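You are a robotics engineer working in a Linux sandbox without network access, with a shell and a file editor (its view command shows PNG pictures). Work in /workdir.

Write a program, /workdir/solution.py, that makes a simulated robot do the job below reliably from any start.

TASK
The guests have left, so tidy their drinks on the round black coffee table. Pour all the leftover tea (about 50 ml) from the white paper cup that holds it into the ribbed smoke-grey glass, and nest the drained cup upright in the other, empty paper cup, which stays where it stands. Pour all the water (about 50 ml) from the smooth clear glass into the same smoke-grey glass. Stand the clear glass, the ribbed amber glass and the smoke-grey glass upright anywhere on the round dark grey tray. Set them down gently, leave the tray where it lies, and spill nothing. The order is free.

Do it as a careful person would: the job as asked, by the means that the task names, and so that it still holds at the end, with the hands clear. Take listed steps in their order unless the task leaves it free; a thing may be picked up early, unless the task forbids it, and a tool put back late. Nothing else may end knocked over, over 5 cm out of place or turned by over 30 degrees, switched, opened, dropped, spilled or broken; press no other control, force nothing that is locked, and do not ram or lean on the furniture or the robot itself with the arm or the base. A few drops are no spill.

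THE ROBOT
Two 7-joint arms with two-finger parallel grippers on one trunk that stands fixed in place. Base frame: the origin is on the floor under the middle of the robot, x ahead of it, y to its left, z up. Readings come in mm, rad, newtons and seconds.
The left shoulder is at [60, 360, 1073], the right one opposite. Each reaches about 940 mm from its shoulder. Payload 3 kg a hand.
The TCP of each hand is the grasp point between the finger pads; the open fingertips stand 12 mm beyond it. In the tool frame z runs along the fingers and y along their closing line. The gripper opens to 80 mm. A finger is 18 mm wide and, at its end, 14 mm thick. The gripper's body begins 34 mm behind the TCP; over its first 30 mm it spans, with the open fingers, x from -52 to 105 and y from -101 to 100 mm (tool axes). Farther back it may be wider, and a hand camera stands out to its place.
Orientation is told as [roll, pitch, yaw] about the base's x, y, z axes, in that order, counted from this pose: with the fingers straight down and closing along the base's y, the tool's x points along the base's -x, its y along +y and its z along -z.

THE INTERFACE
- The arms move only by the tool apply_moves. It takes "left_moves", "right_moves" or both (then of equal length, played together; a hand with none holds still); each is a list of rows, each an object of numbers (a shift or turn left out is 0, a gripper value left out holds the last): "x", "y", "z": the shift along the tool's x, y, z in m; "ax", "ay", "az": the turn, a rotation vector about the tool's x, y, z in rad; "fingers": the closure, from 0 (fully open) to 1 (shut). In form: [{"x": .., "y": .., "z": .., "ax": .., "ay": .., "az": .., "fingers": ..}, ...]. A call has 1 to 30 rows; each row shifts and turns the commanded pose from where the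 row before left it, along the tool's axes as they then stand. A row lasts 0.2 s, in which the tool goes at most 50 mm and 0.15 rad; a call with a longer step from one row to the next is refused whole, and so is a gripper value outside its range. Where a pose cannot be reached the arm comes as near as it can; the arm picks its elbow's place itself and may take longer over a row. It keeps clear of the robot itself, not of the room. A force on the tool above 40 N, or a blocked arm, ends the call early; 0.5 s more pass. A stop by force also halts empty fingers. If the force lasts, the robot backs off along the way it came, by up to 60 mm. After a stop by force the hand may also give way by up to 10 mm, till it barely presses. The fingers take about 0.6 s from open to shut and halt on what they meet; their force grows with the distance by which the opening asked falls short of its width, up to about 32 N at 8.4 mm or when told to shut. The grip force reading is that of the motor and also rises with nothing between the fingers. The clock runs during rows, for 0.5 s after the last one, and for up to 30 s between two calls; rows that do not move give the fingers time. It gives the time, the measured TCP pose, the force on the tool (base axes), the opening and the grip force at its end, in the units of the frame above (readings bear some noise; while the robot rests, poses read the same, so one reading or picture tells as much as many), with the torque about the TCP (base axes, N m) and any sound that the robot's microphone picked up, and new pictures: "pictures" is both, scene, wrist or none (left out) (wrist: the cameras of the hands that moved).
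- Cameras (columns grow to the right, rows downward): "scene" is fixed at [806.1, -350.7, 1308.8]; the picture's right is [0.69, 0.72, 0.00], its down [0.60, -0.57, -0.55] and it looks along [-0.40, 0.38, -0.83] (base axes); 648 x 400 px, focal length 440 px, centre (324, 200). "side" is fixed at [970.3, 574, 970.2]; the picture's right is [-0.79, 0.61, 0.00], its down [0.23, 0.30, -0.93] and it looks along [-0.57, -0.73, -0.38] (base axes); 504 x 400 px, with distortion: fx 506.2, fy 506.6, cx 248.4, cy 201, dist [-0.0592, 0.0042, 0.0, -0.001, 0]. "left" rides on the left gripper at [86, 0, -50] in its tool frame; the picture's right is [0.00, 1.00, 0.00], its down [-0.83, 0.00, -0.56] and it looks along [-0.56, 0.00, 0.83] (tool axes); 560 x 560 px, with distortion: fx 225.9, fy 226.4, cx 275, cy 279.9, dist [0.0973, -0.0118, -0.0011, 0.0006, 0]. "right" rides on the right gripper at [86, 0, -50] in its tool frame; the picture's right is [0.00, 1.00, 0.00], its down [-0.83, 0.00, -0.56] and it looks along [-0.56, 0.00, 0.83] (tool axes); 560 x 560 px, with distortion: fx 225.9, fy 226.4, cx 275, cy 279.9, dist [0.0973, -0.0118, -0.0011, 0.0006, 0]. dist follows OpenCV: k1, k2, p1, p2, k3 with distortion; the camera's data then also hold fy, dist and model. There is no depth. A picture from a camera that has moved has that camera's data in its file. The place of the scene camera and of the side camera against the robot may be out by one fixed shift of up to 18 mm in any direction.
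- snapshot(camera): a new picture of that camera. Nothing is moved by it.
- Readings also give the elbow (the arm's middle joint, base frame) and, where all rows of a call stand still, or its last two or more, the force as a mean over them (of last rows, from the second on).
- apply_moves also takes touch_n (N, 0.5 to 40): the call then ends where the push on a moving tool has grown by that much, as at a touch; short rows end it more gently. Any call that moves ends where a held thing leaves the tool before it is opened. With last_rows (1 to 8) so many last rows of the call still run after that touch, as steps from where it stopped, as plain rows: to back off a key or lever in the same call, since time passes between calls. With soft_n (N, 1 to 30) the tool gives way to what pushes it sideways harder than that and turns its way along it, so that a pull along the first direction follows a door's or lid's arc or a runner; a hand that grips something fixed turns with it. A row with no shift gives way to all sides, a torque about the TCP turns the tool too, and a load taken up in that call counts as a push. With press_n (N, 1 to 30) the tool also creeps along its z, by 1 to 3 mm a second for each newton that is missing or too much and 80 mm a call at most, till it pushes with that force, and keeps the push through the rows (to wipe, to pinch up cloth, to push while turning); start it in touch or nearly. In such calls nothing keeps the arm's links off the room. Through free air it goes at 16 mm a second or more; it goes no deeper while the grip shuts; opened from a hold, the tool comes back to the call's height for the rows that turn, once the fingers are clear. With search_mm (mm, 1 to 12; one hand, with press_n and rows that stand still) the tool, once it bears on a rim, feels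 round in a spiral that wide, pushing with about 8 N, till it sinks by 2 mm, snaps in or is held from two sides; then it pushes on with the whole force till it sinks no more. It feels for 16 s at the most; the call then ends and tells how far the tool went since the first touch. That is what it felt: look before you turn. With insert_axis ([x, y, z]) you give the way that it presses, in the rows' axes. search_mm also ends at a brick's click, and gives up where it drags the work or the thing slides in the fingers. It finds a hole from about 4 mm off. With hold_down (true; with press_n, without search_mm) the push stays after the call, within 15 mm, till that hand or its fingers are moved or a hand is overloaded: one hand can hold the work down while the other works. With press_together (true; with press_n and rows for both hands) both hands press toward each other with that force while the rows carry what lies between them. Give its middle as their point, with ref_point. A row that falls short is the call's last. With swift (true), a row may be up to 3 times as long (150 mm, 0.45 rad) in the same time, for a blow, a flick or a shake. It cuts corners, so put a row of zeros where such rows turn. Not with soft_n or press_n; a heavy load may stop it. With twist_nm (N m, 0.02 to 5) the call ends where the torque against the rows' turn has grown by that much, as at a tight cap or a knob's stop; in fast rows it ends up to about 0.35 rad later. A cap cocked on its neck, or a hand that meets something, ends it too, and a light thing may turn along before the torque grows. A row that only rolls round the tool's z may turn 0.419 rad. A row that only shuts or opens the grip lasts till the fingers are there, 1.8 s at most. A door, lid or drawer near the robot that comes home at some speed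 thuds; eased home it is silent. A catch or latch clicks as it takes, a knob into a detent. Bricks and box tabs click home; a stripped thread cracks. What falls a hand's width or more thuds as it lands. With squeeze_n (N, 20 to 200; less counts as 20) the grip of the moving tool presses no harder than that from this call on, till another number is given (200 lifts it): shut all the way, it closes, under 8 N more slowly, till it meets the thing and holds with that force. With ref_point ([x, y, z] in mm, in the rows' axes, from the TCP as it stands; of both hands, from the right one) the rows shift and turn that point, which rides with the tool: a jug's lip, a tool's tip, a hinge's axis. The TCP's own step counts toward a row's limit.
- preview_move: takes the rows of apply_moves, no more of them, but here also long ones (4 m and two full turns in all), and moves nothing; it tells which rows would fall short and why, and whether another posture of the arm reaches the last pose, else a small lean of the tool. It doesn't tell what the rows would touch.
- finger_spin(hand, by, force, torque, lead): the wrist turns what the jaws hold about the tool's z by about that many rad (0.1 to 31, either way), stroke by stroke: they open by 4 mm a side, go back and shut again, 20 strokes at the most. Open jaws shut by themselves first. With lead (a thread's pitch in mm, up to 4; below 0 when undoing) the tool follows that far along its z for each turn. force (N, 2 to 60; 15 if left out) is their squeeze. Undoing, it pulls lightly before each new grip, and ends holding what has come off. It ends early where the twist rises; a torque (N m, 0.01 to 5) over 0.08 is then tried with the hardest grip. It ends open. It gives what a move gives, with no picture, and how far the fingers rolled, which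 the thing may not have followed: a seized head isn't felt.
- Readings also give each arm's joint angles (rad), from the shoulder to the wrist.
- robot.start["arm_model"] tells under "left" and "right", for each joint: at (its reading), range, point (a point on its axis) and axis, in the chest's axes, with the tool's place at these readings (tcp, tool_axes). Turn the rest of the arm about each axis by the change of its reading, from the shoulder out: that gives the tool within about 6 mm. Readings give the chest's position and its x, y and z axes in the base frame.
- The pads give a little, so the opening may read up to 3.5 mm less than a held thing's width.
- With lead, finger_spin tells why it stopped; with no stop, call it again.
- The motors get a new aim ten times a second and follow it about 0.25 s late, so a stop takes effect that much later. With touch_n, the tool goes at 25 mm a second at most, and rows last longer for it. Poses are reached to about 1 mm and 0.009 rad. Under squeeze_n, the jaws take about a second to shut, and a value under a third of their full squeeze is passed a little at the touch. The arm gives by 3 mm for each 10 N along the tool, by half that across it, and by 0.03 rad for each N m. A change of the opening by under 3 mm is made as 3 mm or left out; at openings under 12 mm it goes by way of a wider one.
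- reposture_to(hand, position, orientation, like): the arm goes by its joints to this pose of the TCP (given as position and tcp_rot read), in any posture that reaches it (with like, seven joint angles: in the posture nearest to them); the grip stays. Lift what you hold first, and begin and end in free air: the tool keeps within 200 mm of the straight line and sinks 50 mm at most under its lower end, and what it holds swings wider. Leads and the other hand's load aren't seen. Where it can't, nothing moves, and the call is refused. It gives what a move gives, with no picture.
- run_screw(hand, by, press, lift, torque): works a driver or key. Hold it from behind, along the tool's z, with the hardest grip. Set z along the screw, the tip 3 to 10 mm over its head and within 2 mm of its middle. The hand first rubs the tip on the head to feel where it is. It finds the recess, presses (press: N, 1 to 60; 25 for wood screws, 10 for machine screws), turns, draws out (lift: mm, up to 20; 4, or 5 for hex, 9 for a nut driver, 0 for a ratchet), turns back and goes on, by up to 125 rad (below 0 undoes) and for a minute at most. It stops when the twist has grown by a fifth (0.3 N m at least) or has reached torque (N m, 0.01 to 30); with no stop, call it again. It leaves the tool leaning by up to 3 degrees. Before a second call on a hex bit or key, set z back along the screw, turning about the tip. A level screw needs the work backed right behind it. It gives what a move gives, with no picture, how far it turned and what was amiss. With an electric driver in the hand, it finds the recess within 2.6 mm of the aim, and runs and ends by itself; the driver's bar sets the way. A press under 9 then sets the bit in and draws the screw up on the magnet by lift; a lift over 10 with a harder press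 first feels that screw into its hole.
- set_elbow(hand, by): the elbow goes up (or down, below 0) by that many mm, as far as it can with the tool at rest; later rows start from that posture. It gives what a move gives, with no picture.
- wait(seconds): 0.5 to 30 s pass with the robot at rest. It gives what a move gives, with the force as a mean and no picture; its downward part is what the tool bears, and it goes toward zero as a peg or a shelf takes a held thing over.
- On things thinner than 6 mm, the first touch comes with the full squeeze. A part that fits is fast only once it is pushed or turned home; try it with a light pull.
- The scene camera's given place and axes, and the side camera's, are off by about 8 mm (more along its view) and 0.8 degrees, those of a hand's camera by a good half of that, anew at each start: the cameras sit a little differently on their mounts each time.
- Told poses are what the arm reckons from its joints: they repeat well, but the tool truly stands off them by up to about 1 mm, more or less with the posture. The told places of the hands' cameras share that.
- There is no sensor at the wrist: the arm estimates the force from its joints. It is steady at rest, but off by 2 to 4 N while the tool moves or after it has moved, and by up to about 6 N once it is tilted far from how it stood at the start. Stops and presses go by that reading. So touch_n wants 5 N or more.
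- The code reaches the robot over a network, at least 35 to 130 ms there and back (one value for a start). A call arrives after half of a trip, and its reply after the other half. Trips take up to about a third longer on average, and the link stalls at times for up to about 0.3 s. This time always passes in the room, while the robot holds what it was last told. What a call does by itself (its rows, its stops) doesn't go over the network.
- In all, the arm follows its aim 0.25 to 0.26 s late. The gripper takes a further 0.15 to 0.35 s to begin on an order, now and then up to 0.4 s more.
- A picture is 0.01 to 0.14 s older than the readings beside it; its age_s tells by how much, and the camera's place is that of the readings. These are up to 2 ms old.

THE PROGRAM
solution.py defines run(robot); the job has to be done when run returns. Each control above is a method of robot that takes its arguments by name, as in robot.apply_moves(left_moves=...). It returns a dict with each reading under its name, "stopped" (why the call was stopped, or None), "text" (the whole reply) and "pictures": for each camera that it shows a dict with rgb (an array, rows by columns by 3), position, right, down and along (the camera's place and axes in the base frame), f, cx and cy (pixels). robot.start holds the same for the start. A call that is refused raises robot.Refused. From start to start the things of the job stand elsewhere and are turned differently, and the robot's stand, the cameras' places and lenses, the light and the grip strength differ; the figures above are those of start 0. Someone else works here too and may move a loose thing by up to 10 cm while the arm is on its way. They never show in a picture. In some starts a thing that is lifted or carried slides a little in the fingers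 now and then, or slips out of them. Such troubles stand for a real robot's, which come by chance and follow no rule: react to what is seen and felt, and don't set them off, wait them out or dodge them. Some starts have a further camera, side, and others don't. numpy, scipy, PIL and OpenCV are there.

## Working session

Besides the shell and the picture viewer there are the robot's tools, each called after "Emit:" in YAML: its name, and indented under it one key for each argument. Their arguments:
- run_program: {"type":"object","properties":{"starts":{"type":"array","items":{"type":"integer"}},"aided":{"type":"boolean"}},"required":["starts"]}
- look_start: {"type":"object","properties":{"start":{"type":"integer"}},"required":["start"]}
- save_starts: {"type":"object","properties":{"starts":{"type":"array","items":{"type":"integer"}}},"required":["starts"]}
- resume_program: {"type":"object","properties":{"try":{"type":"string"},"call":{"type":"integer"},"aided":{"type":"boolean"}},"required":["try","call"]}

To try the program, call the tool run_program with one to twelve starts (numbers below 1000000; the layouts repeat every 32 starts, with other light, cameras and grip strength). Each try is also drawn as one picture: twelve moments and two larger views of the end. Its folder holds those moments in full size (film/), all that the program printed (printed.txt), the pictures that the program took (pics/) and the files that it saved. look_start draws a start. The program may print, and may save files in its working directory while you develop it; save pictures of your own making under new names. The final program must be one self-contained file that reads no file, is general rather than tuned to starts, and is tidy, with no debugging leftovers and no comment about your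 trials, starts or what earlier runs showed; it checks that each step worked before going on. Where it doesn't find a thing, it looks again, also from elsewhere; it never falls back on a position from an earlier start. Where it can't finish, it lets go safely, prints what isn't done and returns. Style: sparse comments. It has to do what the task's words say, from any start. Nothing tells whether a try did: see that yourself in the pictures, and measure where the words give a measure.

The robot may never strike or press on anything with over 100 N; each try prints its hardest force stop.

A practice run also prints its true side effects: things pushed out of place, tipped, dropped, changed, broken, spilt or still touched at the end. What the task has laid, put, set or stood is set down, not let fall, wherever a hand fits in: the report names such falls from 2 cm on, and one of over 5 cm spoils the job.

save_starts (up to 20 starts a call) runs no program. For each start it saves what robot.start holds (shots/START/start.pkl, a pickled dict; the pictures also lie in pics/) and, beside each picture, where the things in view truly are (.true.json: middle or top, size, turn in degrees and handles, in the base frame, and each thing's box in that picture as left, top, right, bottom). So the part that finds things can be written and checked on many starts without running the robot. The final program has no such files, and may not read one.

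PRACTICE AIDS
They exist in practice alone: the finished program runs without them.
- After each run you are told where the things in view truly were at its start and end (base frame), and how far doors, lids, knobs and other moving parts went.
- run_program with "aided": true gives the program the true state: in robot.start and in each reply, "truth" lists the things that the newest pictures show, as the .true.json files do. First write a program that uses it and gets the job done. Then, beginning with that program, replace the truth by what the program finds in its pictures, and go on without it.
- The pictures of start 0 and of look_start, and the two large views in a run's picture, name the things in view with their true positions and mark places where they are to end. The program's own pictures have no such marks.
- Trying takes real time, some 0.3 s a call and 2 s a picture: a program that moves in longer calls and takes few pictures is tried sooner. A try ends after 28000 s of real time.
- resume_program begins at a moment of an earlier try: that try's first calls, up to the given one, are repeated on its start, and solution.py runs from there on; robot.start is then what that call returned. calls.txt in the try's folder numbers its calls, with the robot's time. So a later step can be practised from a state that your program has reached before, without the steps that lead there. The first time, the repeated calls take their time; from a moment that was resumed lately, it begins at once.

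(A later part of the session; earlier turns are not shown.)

```bash
cd /workdir; cat src/a_head.py src/b_kin.py src/c_plan.py
```

```text
"""Pour two drinks into the smoked glass, nest the paper cups, stand the glasses on the tray.

Lengths are in mm, angles in rad, places in the robot's base frame.
"""
from dataclasses import dataclass, field, replace

import cv2
import numpy as np
from scipy import ndimage
from scipy.optimize import least_squares
from scipy.spatial.transform import Rotation

HANDS = ("left", "right")
UP = np.array([0.0, 0.0, 1.0])
FINGERS_DOWN = np.diag([-1.0, 1.0, -1.0])
TABLE_Z = 425.0
TRAY_FLOOR = 4.0
TRAY_INNER = 143.0
NEST_RISE = 29.5


@dataclass(frozen=True, eq=False)
class Shape:
    """A body of revolution: its outer radii at heights over its foot, the hoops that show on it
    (radius, height, half width, weight), how well those must fit a picture, and the wall under its rim."""
    heights: tuple
    radii: tuple
    hoops: tuple
    least_fit: float
    wall_radius: float = 0.0
    flare: float = 0.0

    @property
    def height(self):
        return self.heights[-1]

    @property
    def rim(self):
        return self.radii[-1]

    @property
    def flat(self):
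        return self.rim > self.height

    def radius(self, z):
        return np.interp(z, self.heights, self.radii)


RIBS = tuple((r, z, 0, 0.3) for r, z in ((46, 106), (46.2, 91), (44.8, 76), (42, 61)))
CUP = Shape((0, 78), (23.6, 33.2), ((35, 77.5, 0, 1),), 0.8, 27.2, np.radians(6))
CLEAR = Shape((0, 35, 50, 80, 100, 118), (28, 33.5, 35.5, 36.8, 36.8, 35.6),
              ((34.7, 117.2, 1.2, 1),), 0.65, 34.0)
RIBBED = Shape((0, 30, 70, 85, 100, 122), (28, 34.5, 44, 46, 46.4, 44.8),
               ((43.5, 121, 1.2, 1),) + RIBS, 0.5, 43.7)
TRAY = Shape((0, 24), (158, 165), ((162.5, 22.7, 2.5, 1), (150.5, 4.3, 0, 1)), 0.8)
TABLE = Shape((0, 0), (252, 252), ((252, -1, 0, 1),), 0.6)
SHAPES = {"tray": TRAY, "tea cup": CUP, "empty cup": CUP, "clear glass": CLEAR,
          "smoked glass": RIBBED, "amber glass": RIBBED}


def turn(axis, angle):
    """Rotation matrices about a coordinate axis, for angles of any array shape."""
    angle = np.asarray(angle, float)
    i, j = (axis + 1) % 3, (axis + 2) % 3
    m = np.zeros(angle.shape + (3, 3))
    m[..., axis, axis] = 1
    m[..., i, i] = m[..., j, j] = np.cos(angle)
    m[..., j, i] = np.sin(angle)
    m[..., i, j] = -m[..., j, i]
    return m


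def apply(m, v):
    return (m @ np.asarray(v, float)[..., None])[..., 0]


def rotvec(m):
    return Rotation.from_matrix(m).as_rotvec()


def matrix(v):
    return Rotation.from_rotvec(v).as_matrix()


def wrap(angle):
    return (angle + np.pi) % (2 * np.pi) - np.pi


def bearing(v):
    return np.arctan2(v[..., 1], v[..., 0])


def flat_distance(a, b):
    return np.hypot(a[..., 0] - b[..., 0], a[..., 1] - b[..., 1])


def spokes(angles):
    return np.stack([np.cos(angles), np.sin(angles), np.zeros_like(angles)], -1)


def circle(n):
    return spokes(np.arange(n) * 2 * np.pi / n)


def combinations(*axes):
    return [g.ravel() for g in np.meshgrid(*axes, indexing="ij")]


def grid(reach, step):
    """Level offsets, in rows and columns about zero."""
    marks = np.arange(-round(reach / step), round(reach / step) + 1) * step
    return np.dstack(np.meshgrid(marks, marks, 0.0, indexing="ij"))


def tool_turn(heading, lean):
    """Tool axes with the fingers leaning from straight down toward a heading."""
    return turn(2, heading) @ turn(1, -np.asarray(lean)) @ FINGERS_DOWN


def tool_pose(reply, hand):
    rpy = Rotation.from_euler("xyz", reply[hand + "_tcp_rot"]).as_matrix()
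    return np.array(reply[hand + "_position"], float), rpy @ FINGERS_DOWN


# ---------------------------------------------------------------- kinematics

class Arm:
    """Kinematics of one arm, for many postures at once."""

    def __init__(self, start, hand):
        model = start["arm_model"][hand]
        chest, origin = np.array(start["chest axes"]).T, np.array(start["chest position"])
        self.hand = hand
        self.zero = np.array(model["at"])
        self.low, self.high = np.array(model["range"]).T
        self.points = np.array(model["point"]) @ chest.T + origin
        axes = np.array(model["axis"]) @ chest.T
        self.axes = axes / np.linalg.norm(axes, axis=1, keepdims=True)
        self.skew = np.cross(np.eye(3), self.axes[:, None])
        self.tcp = chest @ model["tcp"] + origin
        self.tool = matrix(rotvec(chest @ np.array(model["tool_axes"]).T))
        self.shoulder = self.points[0]
        self.side = np.sign(self.shoulder[1])

    def forward(self, q):
        """TCP, tool axes, and the joints' points and axes."""
        d = (q - self.zero)[..., None, None]
        steps = np.eye(3) + np.sin(d) * self.skew + (1 - np.cos(d)) * (self.skew @ self.skew)
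        links = np.diff(np.vstack([self.points, self.tcp]), axis=0)
        points, axes = np.empty((2,) + q.shape + (3,))
        p, rot = self.points[0], np.eye(3)
        for i in range(7):
            rot = rot @ steps[:, i]
            points[:, i], axes[:, i] = p, rot @ self.axes[i]
            p = p + rot @ links[i]
        return p, rot @ self.tool, points, axes

    def step(self, q, p, rot):
        """Toward a pose by the least joint motion, as the arm itself chooses it."""
        now, now_rot, points, axes = self.forward(q)
        error = np.hstack([(p - now) / 1000, np.cross(now_rot, rot, axis=1).sum(2) / 2])
        jac = np.concatenate([np.cross(axes, now[:, None] - points) / 1000, axes], 2)
        dq = least_motion(jac, error)
        pinned = (q >= self.high) & (dq > 0) | (q <= self.low) & (dq < 0)
        some = pinned.any(1)
        dq[some] = least_motion(jac[some] * ~pinned[some, :, None], error[some])
        return np.clip(q + dq / np.maximum(1, np.abs(dq).max(1, keepdims=True) / 0.5), self.low, self.high)

    def reaches(self, q, p, rot):
        now, now_rot = self.forward(q)[:2]
        return (np.linalg.norm(now - p, axis=1) < 2) & (np.abs(now_rot - rot).max((1, 2)) < 0.02)

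    def solve(self, p, rot, swivel):
        """Elbow-up postures for poses, with the elbow swung aside by about `swivel`."""
        q = np.tile([0, 0.9, 0, 1.9, 0, 0.5, 0], (len(p), 1))
        q[:, 0] = (bearing(p - 207 * rot[:, :, 2] - self.shoulder) - 0.8 * swivel) * self.axes[0, 2]
        q[:, 2] = swivel * self.axes[0, 2]
        gap = self.forward(q)[1].transpose(0, 2, 1) @ rot
        sense = self.axes[6] @ self.tool[:, 2]
        roll = sense * np.arctan2(gap[:, 1, 0] - gap[:, 0, 1], gap[:, 0, 0] + gap[:, 1, 1])
        middle = (self.low[6] + self.high[6]) / 2
        q[:, 6] = middle + wrap(roll - middle)
        for _ in range(12):
            q = self.step(q, p, rot)
        return q, self.reaches(q, p, rot)

    def follow(self, q, p, rot):
        """Postures along paths of poses (paths by steps) and the strain of each path."""
        postures = np.repeat(q[:, None], p.shape[1], 1)
        live = np.arange(len(q))
        for k in range(p.shape[1]):
            for _ in range(3):
                q = self.step(q, p[live, k], rot[live, k])
            postures[live, k] = q
            good = self.reaches(q, p[live, k], rot[live, k]) & (q[:, 3] > 0.55)
            live, q = live[good], q[good]
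        moves = np.abs(np.diff(postures, axis=1)).max(2, initial=0)
        slack = self.slack(postures).min(1)
        strain = 2 * shortfall(slack, 0.35) + 4 * shortfall(slack, 0.05) + 0.1 * moves.sum(1)
        strain += 3 * shortfall(postures[..., 3].min(1) - 0.45, 0.6)
        strain += 5 * np.maximum(moves.max(1, initial=0) - 0.35, 0)
        strain[~np.isin(np.arange(len(strain)), live)] = np.inf
        return postures, strain

    def slack(self, q):
        return np.minimum(q - self.low, self.high - q).min(-1)

    def balls(self, q):
        """Centres and radii of balls that cover the wrist and the forearm."""
        p, rot, points, axes = self.forward(q)
        elbow, wrist, z = points[:, 3], points[:, 5], rot[:, :, 2]
        centres = [p - 125 * z, p - 175 * z, p - 225 * z, wrist,
                   wrist + 75 * axes[:, 5], wrist - 75 * axes[:, 5]]
        centres += [wrist + s * (elbow - wrist) for s in (0.25, 0.5, 0.75, 1)]
        return np.stack(centres, 1), np.array([62, 50, 50, 58, 54, 54, 85, 70, 70, 85.0])


def least_motion(jac, error):
    return apply(jac, np.linalg.solve(jac.transpose(0, 2, 1) @ jac + 1e-4 * np.eye(6), error[..., None])[..., 0])


def shortfall(value, ample):
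    """0 from `ample` on, rising to 1 where nothing is left."""
    return np.clip(1 - value / ample, 0, None) ** 2


# ---------------------------------------------------------------- collisions

PALM = np.array([(x, y, z) for x, z in ((21, -34), (0, -34), (-21, -34), (32, -60), (-32, -60))
                 for y in np.linspace(-102, 102, 11)])
CAMERA_BOX = np.array([(x, y, z) for x, z in ((72, -38), (97, -33), (107, -62), (60, -75))
                       for y in (-16, 0, 16)])


def finger_points(opening):
    return np.array([(x, side * (opening / 2 + y), z) for x in (-10, 10) for side in (-1, 1)
                     for y, z in ((0, 12), (14, 12), (17, -10), (26, -30))])


def skin_points(shape):
    levels = np.linspace(0, shape.height, 4)
    return np.vstack([circle(12) * shape.radius(z) + z * UP for z in levels])


def box_gap(a, b):
    return np.hypot(np.maximum(a, 0), np.maximum(b, 0)) + np.minimum(np.maximum(a, b), 0)


def gap_to_things(points, things, radii=0.0):
    """Least distance from each path's points to the standing things."""
    radii = np.broadcast_to(radii, points.shape[:-1])
    gaps = np.full(points.shape[:-1], 99.0)
    low = points[..., 2] - radii < TABLE_Z + 160
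    near = points[low]
    least = np.full(len(near), 199.0)
    for name, foot in things.items():
        shape = SHAPES[name]
        rho, z = flat_distance(near, foot), near[:, 2] - foot[2]
        aside = rho - shape.radius(z)
        if shape is TRAY:
            aside = np.maximum(aside, TRAY_INNER - rho)
        least = np.minimum(least, box_gap(aside, z - shape.height))
    gaps[low] = least - radii[low]
    return gaps.reshape(len(points), -1).min(1)


def gap_to_fixtures(points, radii=0.0):
    """Least distance from each path's points to the table and the robot's own stand."""
    x, y, z = np.moveaxis(points, -1, 0)
    plate = box_gap(box_gap(x - 170, np.abs(y) - 505), np.abs(z - 710) - 35)
    pillars = box_gap(np.hypot(x - 60, np.abs(y) - 360) - 95, np.abs(z - 910) - 200)
    gaps = np.minimum(z - TABLE_Z - TRAY_FLOOR, np.minimum(plate, pillars) - 15) - radii
    return gaps.reshape(len(points), -1).min(1)


def placed(points, p, rot):
    return points @ np.swapaxes(rot, -1, -2) + p[..., None, :]


def gap_cost(gap, least=4.0, ample=22.0):
    return np.where(gap < least, np.inf, 4 * shortfall(gap - least, ample - least))


# ---------------------------------------------------------------- planning
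#
# A path is a run of vessel poses (foot x, y, z, heading, tilt toward the heading).
# The grip, which is the tool's pose in the vessel's frame, turns it into tool poses.

HOVER = 85.0
OPENING = 30.0
OVER_ALL = TABLE_Z + 155
LEANS = np.radians([0, 14, 27])
FULL_TILT = np.radians(106)
HEADINGS = np.radians(np.arange(0, 360, 15))
SWIVELS = np.array([-0.7, 0.0, 0.7])


@dataclass
class Grip:
    p: np.ndarray
    rot: np.ndarray

    def __getitem__(self, i):
        return Grip(self.p[i], self.rot[i])

    @property
    def lean(self):
        return np.arcsin(self.rot[..., 0, 2])

    def tool_poses(self, path):
        rot = turn(2, path[..., 3]) @ turn(1, path[..., 4])
        return path[..., :3] + apply(rot, self.p), rot @ self.rot

    def vessel_frame(self, p, rot):
        axes = rot @ self.rot.T
        return p - axes @ self.p, axes

    def vessel_pose(self, p, rot):
        foot, axes = self.vessel_frame(p, rot)
        heading = bearing(axes[:, 1]) - np.pi / 2
        return np.r_[foot, heading, np.arctan2(axes[:, 2] @ spokes(heading), axes[2, 2])]


@dataclass
class Plans:
    """Rival plans for one arm and one vessel; every array has a row for each."""
    arm: Arm
    name: str
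    grip: Grip
    pose: np.ndarray
    q: np.ndarray
    cost: np.ndarray
    parts: dict = field(default_factory=dict)

    def __len__(self):
        return len(self.cost)

    def __getitem__(self, i):
        return replace(self, grip=self.grip[i], pose=self.pose[i], q=self.q[i], cost=self.cost[i],
                       parts={k: v[i] for k, v in self.parts.items()})

    def best(self, count, kinds=None):
        """The cheapest plans, and of each kind only one."""
        order = np.argsort(self.cost)
        if kinds is not None:
            order = order[np.sort(np.unique(kinds[order], axis=0, return_index=True)[1])]
        return self[order[:count]]

    def best_of_each_lean(self, count, kinds=None):
        ranked = self.best(len(self), kinds)
        same = np.isclose(ranked.grip.lean[:, None], ranked.grip.lean)
        return ranked[np.tril(same).sum(1) <= count]

    def within_reach(self, pose):
        p, rot = self.grip.tool_poses(pose)
        return self[np.linalg.norm(p - 207 * rot[:, :, 2] - self.arm.shoulder, axis=1) < 785]

    def extended(self, part, path, things, holding=True, spared=None):
        """These plans, each followed by its path, less those that strain or collide."""
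        p, rot = self.grip[:, None].tool_poses(path)
        postures, strain = self.arm.follow(self.q, p, rot)
        earlier = {k: v for k, v in self.parts.items() if k != part}
        plans = replace(self, pose=path[:, -1], q=postures[:, -1], cost=self.cost + strain,
                        parts={**earlier, part: path})
        live = np.flatnonzero(np.isfinite(plans.cost))
        if len(live):
            plans.cost[live] += self.crowding(postures[live], p[live], rot[live], path[live],
                                              things, holding, spared)
        return plans[np.isfinite(plans.cost)]

    def crowding(self, postures, p, rot, path, things, holding, spared):
        shape = SHAPES[self.name]
        others = {k: v for k, v in things.items() if k != self.name}
        strangers = {k: v for k, v in others.items() if k != spared}
        centres, radii = self.arm.balls(postures.reshape(-1, 7))
        centres = centres.reshape(len(p), -1, len(radii), 3)
        body = placed(np.vstack([PALM, CAMERA_BOX]), p, rot)
        fingers = placed(finger_points(OPENING), p, rot)
        gaps = [gap_to_things(body, others), gap_to_things(fingers, strangers),
                gap_to_things(centres, others, radii), gap_to_fixtures(body),
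                gap_to_fixtures(centres[:, :, :7], radii[:7])]
        if holding:
            ahead = path[:, 1:]
            skin = placed(skin_points(shape), ahead[..., :3], turn(2, ahead[..., 3]) @ turn(1, ahead[..., 4]))
            gaps.append(gap_to_things(skin, strangers) + 2)
        return gap_cost(np.min(gaps, axis=0))


def grips_for(shape):
    """Pinches of the wall: ribbed glasses are wider than the jaws, and a paper cup would crush."""
    lean, side = combinations(LEANS, [-1, 1])
    depth = np.minimum(34 * np.cos(lean) - 21 * np.sin(lean) - 7, 15 if shape is CUP else 19)
    p = np.c_[0 * lean, shape.wall_radius * side, shape.height - depth]
    return Grip(p, turn(0, -side * shape.flare) @ tool_turn(0, lean)), 3.5 * lean


def line(a, b, steps):
    return a[:, None] + (b - a)[:, None] * np.linspace(0, 1, steps + 1)[:, None]


def at_height(pose, z):
    pose = np.array(pose, float)
    pose[..., 2] = z
    return pose


def upright(foot, heading):
    return np.c_[np.broadcast_to(foot, (len(heading), 3)), heading, 0 * heading]


def carry_path(start, end, z):
    """Up to a height, across, and down again."""
    a, b = at_height(start, np.maximum(z, start[:, 2])), at_height(end, np.maximum(z, end[:, 2]))
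    return np.hstack([line(start, a, 3), line(a, b, 11)[:, 1:], line(b, end, 3)[:, 1:]])


def beside(pose, grip):
    """Aside from a pose, so that the hand's camera sees past the vessel to what is under it."""
    offset = -np.sign(grip.p[:, 1:2]) * 90 * spokes(pose[:, 3] + np.pi / 2)
    return at_height(pose + np.c_[offset, 0 * offset[:, :2]], OVER_ALL)


def pour_path(shape, receiver, heading, lean):
    """From upright to drained, with the lip over the glass, and wall and palm clear of its rim."""
    tilt = np.linspace(0, FULL_TILT - shape.flare, 13)
    slope = np.minimum(tilt + np.arctan((shape.rim - shape.radius(40)) / (shape.height - 40)), 1.45)
    for_wall = 17 + np.minimum((shape.height + 8) * np.cos(tilt), 44 / np.tan(slope + 1e-3))
    for_palm = 21 + 34 * np.maximum(tilt - lean[:, None] - 1.35, 0)
    lip = (RIBBED.height + np.maximum(for_wall, for_palm))[..., None] * UP - [10, 0, 0]
    foot = lip - turn(1, tilt) @ np.array([shape.rim, 0, shape.height])
    feet = receiver + apply(turn(2, heading)[:, None], foot)
    return np.dstack([feet, *np.meshgrid(heading, tilt, indexing="ij")])


def plan_pick(arm, name, things):
    grips, costs = grips_for(SHAPES[name])
    kind, heading, swivel = combinations(np.arange(len(costs)), HEADINGS, SWIVELS)
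    pose = upright(things[name], heading)
    hover = at_height(pose, pose[:, 2] + HOVER)
    q, reached = arm.solve(*grips[kind].tool_poses(hover), swivel)
    plans = Plans(arm, name, grips[kind], hover, q, costs[kind] + 0.2 * np.abs(swivel), {"posture": q})
    return plans[reached].extended("reach", line(hover, pose, 4)[reached], things, holding=False)


def plan_pour(plans, things):
    index, swing = combinations(np.arange(len(plans)), np.radians(np.arange(-160, 161, 20)))
    plans = plans[index]
    plans.parts["pour"] = pour_path(SHAPES[plans.name], things["smoked glass"],
                                    plans.pose[:, 3] + swing, plans.grip.lean)
    plans = plans.within_reach(plans.parts["pour"][:, -1])
    look = beside(plans.parts["pour"][:, 0], plans.grip)
    plans = plans.extended("bring", carry_path(plans.pose, look, OVER_ALL), things)
    plans = plans.extended("close in", line(plans.pose, plans.parts["pour"][:, 0], 2), things)
    plans = plans.extended("pour", plans.parts["pour"], things)
    return plans.extended("right", plans.parts["pour"][:, ::-1], things)


def plan_nest(plans, things):
    index, swing = combinations(np.arange(len(plans)), np.radians(np.arange(-150, 151, 15)))
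    plans = plans[index]
    end = upright(things["empty cup"] + NEST_RISE * UP, plans.pose[:, 3] + swing)
    plans.parts["lower"] = line(at_height(end, OVER_ALL), end, 5)
    plans = plans.within_reach(end)
    look = beside(plans.parts["lower"][:, 0], plans.grip)
    plans = plans.extended("carry", carry_path(plans.pose, look, OVER_ALL), things)
    plans = plans.extended("over", line(plans.pose, plans.parts["lower"][:, 0], 2), things)
    return plan_release(plans, things, "empty cup")


def plan_stand(plans, things, spots, spot_costs=0.0):
    """Stand the vessel at one of the spots, by a low way if one is free."""
    swings = np.radians(np.arange(-150, 151, 30 if len(spots) > 1 else 15))
    index, spot, swing, high = combinations(np.arange(len(plans)), np.arange(len(spots)), swings, [0, 1])
    plans = plans[index]
    plans.cost += np.broadcast_to(spot_costs, len(spots))[spot] + 0.6 * high
    end = upright(spots[spot], plans.pose[:, 3] + swing)
    over = at_height(end, TABLE_Z + TRAY.height + 26)
    plans.parts["carry"] = carry_path(plans.pose, over, np.where(high, OVER_ALL, over[:, 2]))
    plans.parts["lower"] = line(over, end, 3)
    plans = plans.within_reach(end)
    return plan_release(plans.extended("carry", plans.parts["carry"], things), things)


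def plan_release(plans, things, spared=None):
    plans = plans.extended("lower", plans.parts["lower"], things, spared=spared)
    leave = line(plans.pose, at_height(plans.pose, plans.pose[:, 2] + HOVER), 3)
    return plans.extended("leave", leave, things, holding=False, spared=spared)
```

```bash
cd /workdir; cat src/d_1view.py src/d_2eyes.py
```

```text
# ---------------------------------------------------------------- pictures

def flanks(shape, eyes, count):
    """Points and tangents of the two side outlines, and whether they show, for eyes in the shape's frame."""
    z = np.repeat(np.linspace(0.12, 0.88, count), 2) * shape.height
    radius, slope = shape.radius(z), (shape.radius(z + 5) - shape.radius(z - 5)) / 10
    cos = (radius + slope * (eyes[:, 2:] - z)) / (np.hypot(eyes[:, :1], eyes[:, 1:2]) + 1e-6)
    out = spokes(bearing(eyes)[:, None] + np.tile([-1, 1], count) * np.arccos(np.clip(cos, -1, 1)))
    return out * radius[:, None] + z[:, None] * UP, out * slope[:, None] + UP, np.abs(cos) < 0.85


class View:
    """A picture freed of lens distortion, with its edges and the part of it that the hand leaves open."""

    def __init__(self, camera, picture, mount):
        self.camera = camera
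        self.focal = np.array([picture["f"], picture.get("fy", picture["f"])])
        self.centre = np.array([picture["cx"], picture["cy"]])
        self.told = np.array(picture["position"]), np.array([picture[k] for k in ("right", "down", "along")]).T
        self.mount = mount
        lens = np.vstack([np.c_[np.diag(self.focal), self.centre], UP])
        size = picture["rgb"].shape[1::-1]
        source, _ = cv2.initUndistortRectifyMap(lens, np.array(picture.get("dist", np.zeros(5))), None,
                                                lens, size, cv2.CV_32FC2)
        self.rgb = cv2.remap(picture["rgb"].astype(np.float32), source, None, cv2.INTER_CUBIC,
                             borderMode=cv2.BORDER_REPLICATE)
        self.open = ((source > 2) & (source < np.array(size) - 3)).all(2).astype(np.float32)
        soft = cv2.GaussianBlur(self.rgb, (0, 0), 0.6)
        gx, gy = cv2.Scharr(soft, -1, 1, 0) / 32, cv2.Scharr(soft, -1, 0, 1) / 32
        energy = (gx * gx + gy * gy).sum(2)
        around = cv2.GaussianBlur(energy, (0, 0), 2) + 3 * np.median(energy) + 0.5
        # Edge directions by their doubled angle, so that it doesn't matter which side is lighter.
        self.edges = np.dstack([(gx * gx - gy * gy).sum(2), 2 * (gx * gy).sum(2)]) / around[..., None]

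    @property
    def pose(self):
        eye, axes = self.told
        return eye + axes @ self.mount[:3], axes @ matrix(self.mount[3:])

    def local(self, points):
        eye, axes = self.pose
        return (points - eye) @ axes

    def pixels(self, points):
        seen = self.local(points)
        return np.clip(seen[..., :2] / np.maximum(seen[..., 2:], 1) * self.focal + self.centre, -3000, 3000)

    def hull(self, points):
        mask = np.zeros(self.open.shape, np.uint8)
        return cv2.fillConvexPoly(mask, cv2.convexHull(self.pixels(points).astype(np.int32)), 1) > 0

    def hide(self, points):
        self.open[self.hull(points)] = 0

    def hide_hand(self, p, rot, width):
        for side in (-1, 1):
            self.hide(placed(np.array([(x, side * (width / 2 + y), z) for x in (-13, 13)
                                       for y, z in ((-2, 14), (16, 14), (-2, -40), (32, -30))]), p, rot))
        self.open[int(self.pixels(p + rot @ [22, 0, -32])[1]):] = 0

    def field(self, blur=0.0):
        edges = cv2.GaussianBlur(self.edges, (0, 0), blur) if blur else self.edges
        return np.dstack([edges * self.open[..., None], self.open])

    def trace(self, field, points, tangents, half):
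        """How well edges run along curves given in the camera's frame, and where those are in sight."""
        x, y, z = np.moveaxis(points.astype(np.float32), -1, 0)
        tx, ty, tz = np.moveaxis(tangents.astype(np.float32), -1, 0)
        (fx, fy), (cx, cy) = self.focal.tolist(), self.centre.tolist()
        near = 1 / np.maximum(z, 1)
        x, y = x * near, y * near
        nx, ny = y * tz - ty, tx - x * tz
        length = np.sqrt(nx * nx + ny * ny) + 1e-6
        nx, ny = nx / length, ny / length
        apart = np.maximum(half * fx * near, 0.9) if half else 0
        found = np.mean([cv2.remap(field, x * fx + cx + s * apart * nx, y * fy + cy + s * apart * ny,
                                   cv2.INTER_LINEAR) for s in ((-1, 1) if half else (0,))], axis=0)
        ahead = z > 20
        return (found[..., 0] * (nx * nx - ny * ny) + found[..., 1] * 2 * nx * ny) * ahead, found[..., 2] * ahead

    def match(self, field, shape, feet, axes=np.eye(3), count=64):
        """How well the shape fits the edges at each of these places, and how much of it is in sight."""
        into, feet = np.swapaxes(axes, -1, -2) @ self.pose[1], self.local(feet)[:, None]
        fit = sight = whole = 0
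        for radius, z, half, weight in shape.hoops:
            ring = circle(count * (2 if shape.flat else 1))
            along, seen = self.trace(field, feet + (ring * radius + z * UP) @ into, np.cross(UP, ring) @ into, half)
            fit, sight, whole = fit + weight * along.mean(1), sight + weight * seen.mean(1), whole + weight
        if not shape.flat:
            points, tangents, shown = flanks(shape, -apply(into, feet[:, 0]), count // 6)
            along, seen = self.trace(field, feet + points @ into, tangents @ into, 0)
            fit, sight = fit + 0.5 * (along * shown).mean(1), sight + 0.5 * (seen * shown).mean(1)
            whole = whole + 0.5 * shown.mean(1)
        return fit / np.maximum(sight, whole * (0.3 if shape is TRAY else 0.6)), sight / whole

    def rate(self, shape, feet, blur):
        """Fit and sight for a grid of places."""
        field = self.field(blur)
        parts = np.array_split(feet.reshape(-1, 3), feet.size // 3000 + 1)
        return np.hstack([self.match(field, shape, part, count=36) for part in parts]).reshape(2, *feet.shape[:-1])

    def pinpoint(self, shape, guess, reach):
        """The place near the guess where the shape fits best, its fit, and how much of it is in sight."""
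        pixel = np.linalg.norm(self.local(guess + shape.height * UP)) / self.focal[0]
        step = max(pixel, reach / 14)
        feet = guess + grid(reach, step)
        fits = self.rate(shape, feet, 0.7 * step / pixel)[0]
        summits = np.where(fits == ndimage.maximum_filter(fits, 3), fits, -9)
        feet = feet.reshape(-1, 3)[np.argsort(-summits, axis=None)[:3]]
        field = self.field()
        for span in (step, step / 2, step / 4):
            # A wide ring tells its distance by its size as well.
            depths = np.array([-3, 0, 3] if shape.flat else [0]) * span
            ray = (guess - self.pose[0]) / np.linalg.norm(guess - self.pose[0])
            tried = (feet[:, None, None] + depths[:, None, None] * ray + grid(span, span).reshape(-1, 3)).reshape(-1, 3)
            fits, sight = self.match(field, shape, tried)
            best = np.argmax(fits)
            feet = tried[[best]]
        return feet[0], fits[best], sight[best]

    def settle(self, shape, foot, axes, pivot):
        """The pose of a vessel that may have slid along its axis or swung about the pivot since it was taken."""
        def poses(changes):
            swung = axes @ matrix(np.c_[np.radians(changes[:, 3:]), 0 * changes[:, 0]])
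            return pivot + apply(swung, (foot - pivot) @ axes + changes[:, :3]), swung

        def best_of(changes, blur):
            fits = self.match(self.field(blur), lined, *poses(changes), count=72)[0]
            fits -= changes ** 2 @ [0.008, 0.008, 0, 0.008, 0.001]
            return changes[np.argmax(fits)], fits.max()

        lined = replace(shape, hoops=tuple((radius, z, 0, weight) for radius, z, _, weight in shape.hoops))
        best, fit = best_of(np.array(combinations([0], [0], np.arange(-34.0, 5), [0], np.arange(-14.0, 15))).T, 2.5)
        for step in (0.8, 0.8, 0.4):
            best, fit = best_of(best + step * np.array(combinations(*[[-1, 0, 1]] * 5)).T, 2)
        feet, swung = poses(best[None])
        return feet[0], swung[0], fit

    def colours(self, points):
        return self.rgb[self.hull(points) & (self.open > 0)]

    def redness(self, foot, axes=np.eye(3)):
        """The share of a cup's mouth that is filled by the colour of tea."""
        colours = self.colours(placed(circle(16) * 30 + CUP.height * UP, foot, axes))
        if len(colours) < 40:
            return 0.0
        shades = colours / (np.percentile(colours, 90, axis=0) + 1)
        return np.mean(shades[:, 0] > 1.6 * shades[:, 1] + 0.03)

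    def blueness(self, foot):
        """How much blue a ribbed glass lets through; amber takes most of it."""
        colours = self.colours(foot + skin_points(RIBBED))
        return np.median(colours[:, 2] / (colours[:, :2].mean(1) + 3)) if len(colours) > 200 else np.nan
# ---------------------------------------------------------------- keeping track of things

CUPS = ("tea cup", "empty cup")
RIBBED_GLASSES = ("smoked glass", "amber glass")
MOUNT_SPREAD = np.array([5, 5, 5, 0.008, 0.008, 0.008])
TEA_SHARE = 0.06
# Shape, height over the ground, and the weight that makes up for how faintly it shows.
RIVALS = ((CUP, 0, 1.0), (CUP, NEST_RISE, 1.55), (CLEAR, 0, 1.67), (RIBBED, 0, 3.0))


def vote(views, shape, feet, tolerance):
    """The fit of a shape at a grid of places, over views that may be off by some cells."""
    fits, sight = np.stack([view.rate(shape, feet, 1.0) for view in views], 1)
    fits = ndimage.maximum_filter(fits, (1, tolerance, tolerance))
    return ndimage.gaussian_filter(fits.sum(0) / np.maximum((sight > 0.3).sum(0), 0.7 * len(views)), tolerance / 5)


def free_of(things, shape, feet):
    """Where a vessel of this shape could stand beside the things."""
    free = np.ones(feet.shape[:-1], bool)
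    for name, foot in things.items():
        if name != "tray":
            free &= flat_distance(feet, foot) > 0.85 * (SHAPES[name].rim + shape.rim)
    return free


def grounded(things, feet):
    """The places at the height of what they stand on."""
    on_tray = "tray" in things and flat_distance(feet, things["tray"]) < TRAY_INNER
    return at_height(feet, TABLE_Z + TRAY_FLOOR * on_tray)


def is_raised(foot):
    return foot[2] > TABLE_Z + NEST_RISE / 2


class Eyes:
    """Knows where the things stand, and works out from its sightings how the hands' cameras truly sit."""

    def __init__(self, body):
        self.body = body
        self.mounts = np.zeros((2, 6))
        self.table = None
        self.things = {}
        self.tea_in_cup = False
        self.stays = []
        self.stay_of = {}
        self.sightings = []

    def view(self, camera, picture=None):
        picture = picture or self.body.picture(camera)
        if camera not in HANDS:
            return View(camera, picture, np.zeros(6))
        view = View(camera, picture, self.mounts[HANDS.index(camera)])
        view.hide_hand(*self.body.pose(camera), self.body.width(camera))
        return view

    def find_table(self, views):
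        """Take the likeliest place in front of the robot; True where it is beyond doubt."""
        feet = TABLE_Z * UP + grid(910, 7)[160:]
        votes = vote(views, TABLE, feet, 5)
        self.table = feet.reshape(-1, 3)[np.argmax(votes)]
        return votes.max() > 1.4 * votes[flat_distance(feet, self.table) > 80].max()

    # -- calibration: each stay of a thing at one place ties the views of it together

    def new_stay(self, shape, foot):
        self.stays.append(foot + shape.height * UP)
        return len(self.stays) - 1

    def record(self, view, shape, stay, foot):
        self.sightings.append((HANDS.index(view.camera), stay, *view.told,
                               view.local(foot + shape.height * UP), shape.flat))

    def adjust(self):
        if not self.sightings:
            return
        hand, stay, eye, axes, seen, sized = map(np.array, zip(*self.sightings))
        rims = np.array(self.stays)
        spread = np.hypot(0.8, seen[:, 2:] / 400)

        def misfits(x):
            mounts = x[:12].reshape(2, 6) * MOUNT_SPREAD
            moved = rims + np.c_[x[12:].reshape(-1, 2), 0 * rims[:, 0]]
            local = apply(axes.transpose(0, 2, 1), moved[stay] - eye) - mounts[hand, :3]
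            local = apply(matrix(-mounts[:, 3:])[hand], local)
            off = (local[:, :2] / local[:, 2:] * seen[:, 2:] - seen[:, :2]) / spread
            return np.r_[off.ravel(), (local - seen)[sized, 2] / 1.5, x[:12], x[12:] / 50]

        x = least_squares(misfits, np.r_[(self.mounts / MOUNT_SPREAD).ravel(), np.zeros(2 * len(rims))],
                          loss="soft_l1", ftol=1e-4, max_nfev=30).x
        self.mounts[:] = x[:12].reshape(2, 6) * MOUNT_SPREAD
        self.stays = list(rims + np.c_[x[12:].reshape(-1, 2), 0 * rims[:, 0]])

    def foot_of(self, shape, stay):
        return self.stays[stay] - shape.height * UP

    # -- finding everything anew

    def verify(self, views, shape, guess):
        """A new stay for a shape that at least two of the views show near the guess, else None."""
        looks = [(view, *view.pinpoint(shape, guess, 20 if shape.flat else 10)) for view in views]
        looks = [(view, foot) for view, foot, fit, sight in looks if fit > shape.least_fit and sight > 0.4]
        if len(looks) < 2:
            return None
        stay = self.new_stay(shape, guess)
        for view, foot in looks:
            self.record(view, shape, stay, foot)
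        self.adjust()
        return stay

    def find_flat(self, views, shape, reach):
        feet = self.table + grid(reach, 4)
        return self.verify(views, shape, feet.reshape(-1, 3)[np.argmax(vote(views, shape, feet, 5))])

    def find_vessels(self, views):
        """The stays of the vessels by shape; the shapes compete for each place."""
        feet = grounded(self.things, self.table + grid(TABLE.rim, 4))
        votes = np.stack([weight * vote(views, shape, feet + rise * UP, 3) for shape, rise, weight in RIVALS])
        votes[:, flat_distance(feet, self.table) > TABLE.rim] = 0
        stays = {CUP: [], CLEAR: [], RIBBED: []}
        for _ in range(8):
            kind, row, column = np.unravel_index(np.argmax(votes), votes.shape)
            (shape, rise, _), foot = RIVALS[kind], feet[row, column]
            stay = self.verify(views, shape, foot + rise * UP) if votes.max() > 0.5 else None
            if stay is None:
                votes[kind, flat_distance(feet, foot) < 20] = 0
                continue
            stays[shape].append(stay)
            if rise:
                stays[shape].append(self.new_stay(shape, self.foot_of(shape, stay) - rise * UP))
            votes[:, flat_distance(feet, foot) < shape.rim + 26] = 0
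            for k, (other, other_rise, _) in enumerate(RIVALS):
                if len(stays[other]) + bool(other_rise) >= list(SHAPES.values()).count(other):
                    votes[k] = 0
        return stays

    def find_all(self, views):
        """Find and name the things in several views of the table; True where none is missing."""
        before, self.things, self.stay_of = self.things, {}, {}
        table = self.find_flat(views, TABLE, 80)
        if table is not None:
            self.table = self.foot_of(TABLE, table)
        self.name(["tray"], [self.find_flat(views, TRAY, 180)])
        stays = self.find_vessels(views)
        self.name(["clear glass"], stays[CLEAR])
        self.name_ribbed(views, stays[RIBBED])
        self.name_cups(views, stays[CUP], before)
        return len(self.things) == len(SHAPES)

    def renew(self):
        self.things = {name: self.foot_of(SHAPES[name], stay) for name, stay in self.stay_of.items()}

    def name(self, names, stays):
        self.stay_of.update((name, stay) for name, stay in zip(names, stays) if stay is not None)
        self.renew()

    def name_cups(self, views, stays, before):
        """The tea cup is the nested one, or shows tea, or is not where the empty one stood."""
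        feet = [self.foot_of(CUP, stay) for stay in stays]
        nested = bool(feet) and is_raised(feet[0])
        tea = [max(view.redness(foot) for view in views) > TEA_SHARE for foot in feet[:2 - nested]]
        self.tea_in_cup = any(tea)
        if nested:
            return self.name(CUPS, stays)
        if sum(tea) != 1 and "empty cup" in before:
            tea = [flat_distance(foot, before["empty cup"]) > 20 for foot in feet]
        if len(set(tea)) == len(tea):
            self.name([CUPS[not has_tea] for has_tea in tea], stays)

    def name_ribbed(self, views, stays):
        blue = [np.nanmean([view.blueness(self.foot_of(RIBBED, stay)) for view in views]) for stay in stays]
        parting = np.mean(blue) if len(blue) == 2 else 0.52
        self.name([RIBBED_GLASSES[int(b < parting)] for b in blue], stays)

    # -- following the things from view to view

    def expect(self, name, foot):
        self.name((name,), (self.new_stay(SHAPES[name], foot),))

    def seek(self, view, name):
        """Look for a thing that has left its place."""
        shape, others = SHAPES[name], {k: v for k, v in self.things.items() if k != name}
        feet = grounded(others, self.things[name] + grid(120, 3))
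        fits = view.rate(shape, feet, 1.2)[0] * (shape is TRAY or free_of(others, shape, feet))
        return view.pinpoint(shape, feet.reshape(-1, 3)[np.argmax(fits)], 6)

    def follow(self, view, name, wanted):
        """Look for one thing where it was, and around there if need be; True where it shows."""
        shape, foot = SHAPES[name], self.things[name]
        way = view.pose[0] - foot - shape.height * UP
        distance = np.linalg.norm(way)
        keen = wanted or shape is TRAY
        # From the side, the two rims of nested cups pass for each other.
        unclear = is_raised(foot) or way[2] < 0.3 * distance
        if not keen and (unclear or view.match(view.field(), shape, foot[None])[1][0] < 0.35):
            return False
        found, fit, sight = view.pinpoint(shape, foot, 16)
        if fit < shape.least_fit and (keen or sight > 0.6):
            found, fit, sight = self.seek(view, name)
        off = flat_distance(found, foot)
        moved = off > 5 + distance / 80 + 5 * (sight < 0.35)
        surprising = moved and (off > 25 or not wanted)
        if fit < shape.least_fit * (1.3 if surprising else 1):
            return False
        if moved:
            self.expect(name, at_height(found, foot[2]) if shape is TRAY else found)
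        if sight > 0.35:
            self.record(view, shape, self.stay_of[name], found)
        return True

    def inspect(self, view, wanted=None, held=None):
        """Renew the places of the things in a view, the nearest first as they hide the others."""
        eye, seen = view.pose[0], set()
        for name in sorted(set(self.things) - {held},
                           key=lambda n: (n == "tray", flat_distance(self.things[n], eye) - self.things[n][2] / 5)):
            if self.follow(view, name, name == wanted):
                seen.add(name)
            view.hide(self.things[name] + skin_points(SHAPES[name]))
        self.adjust()
        self.renew()
        return seen
```

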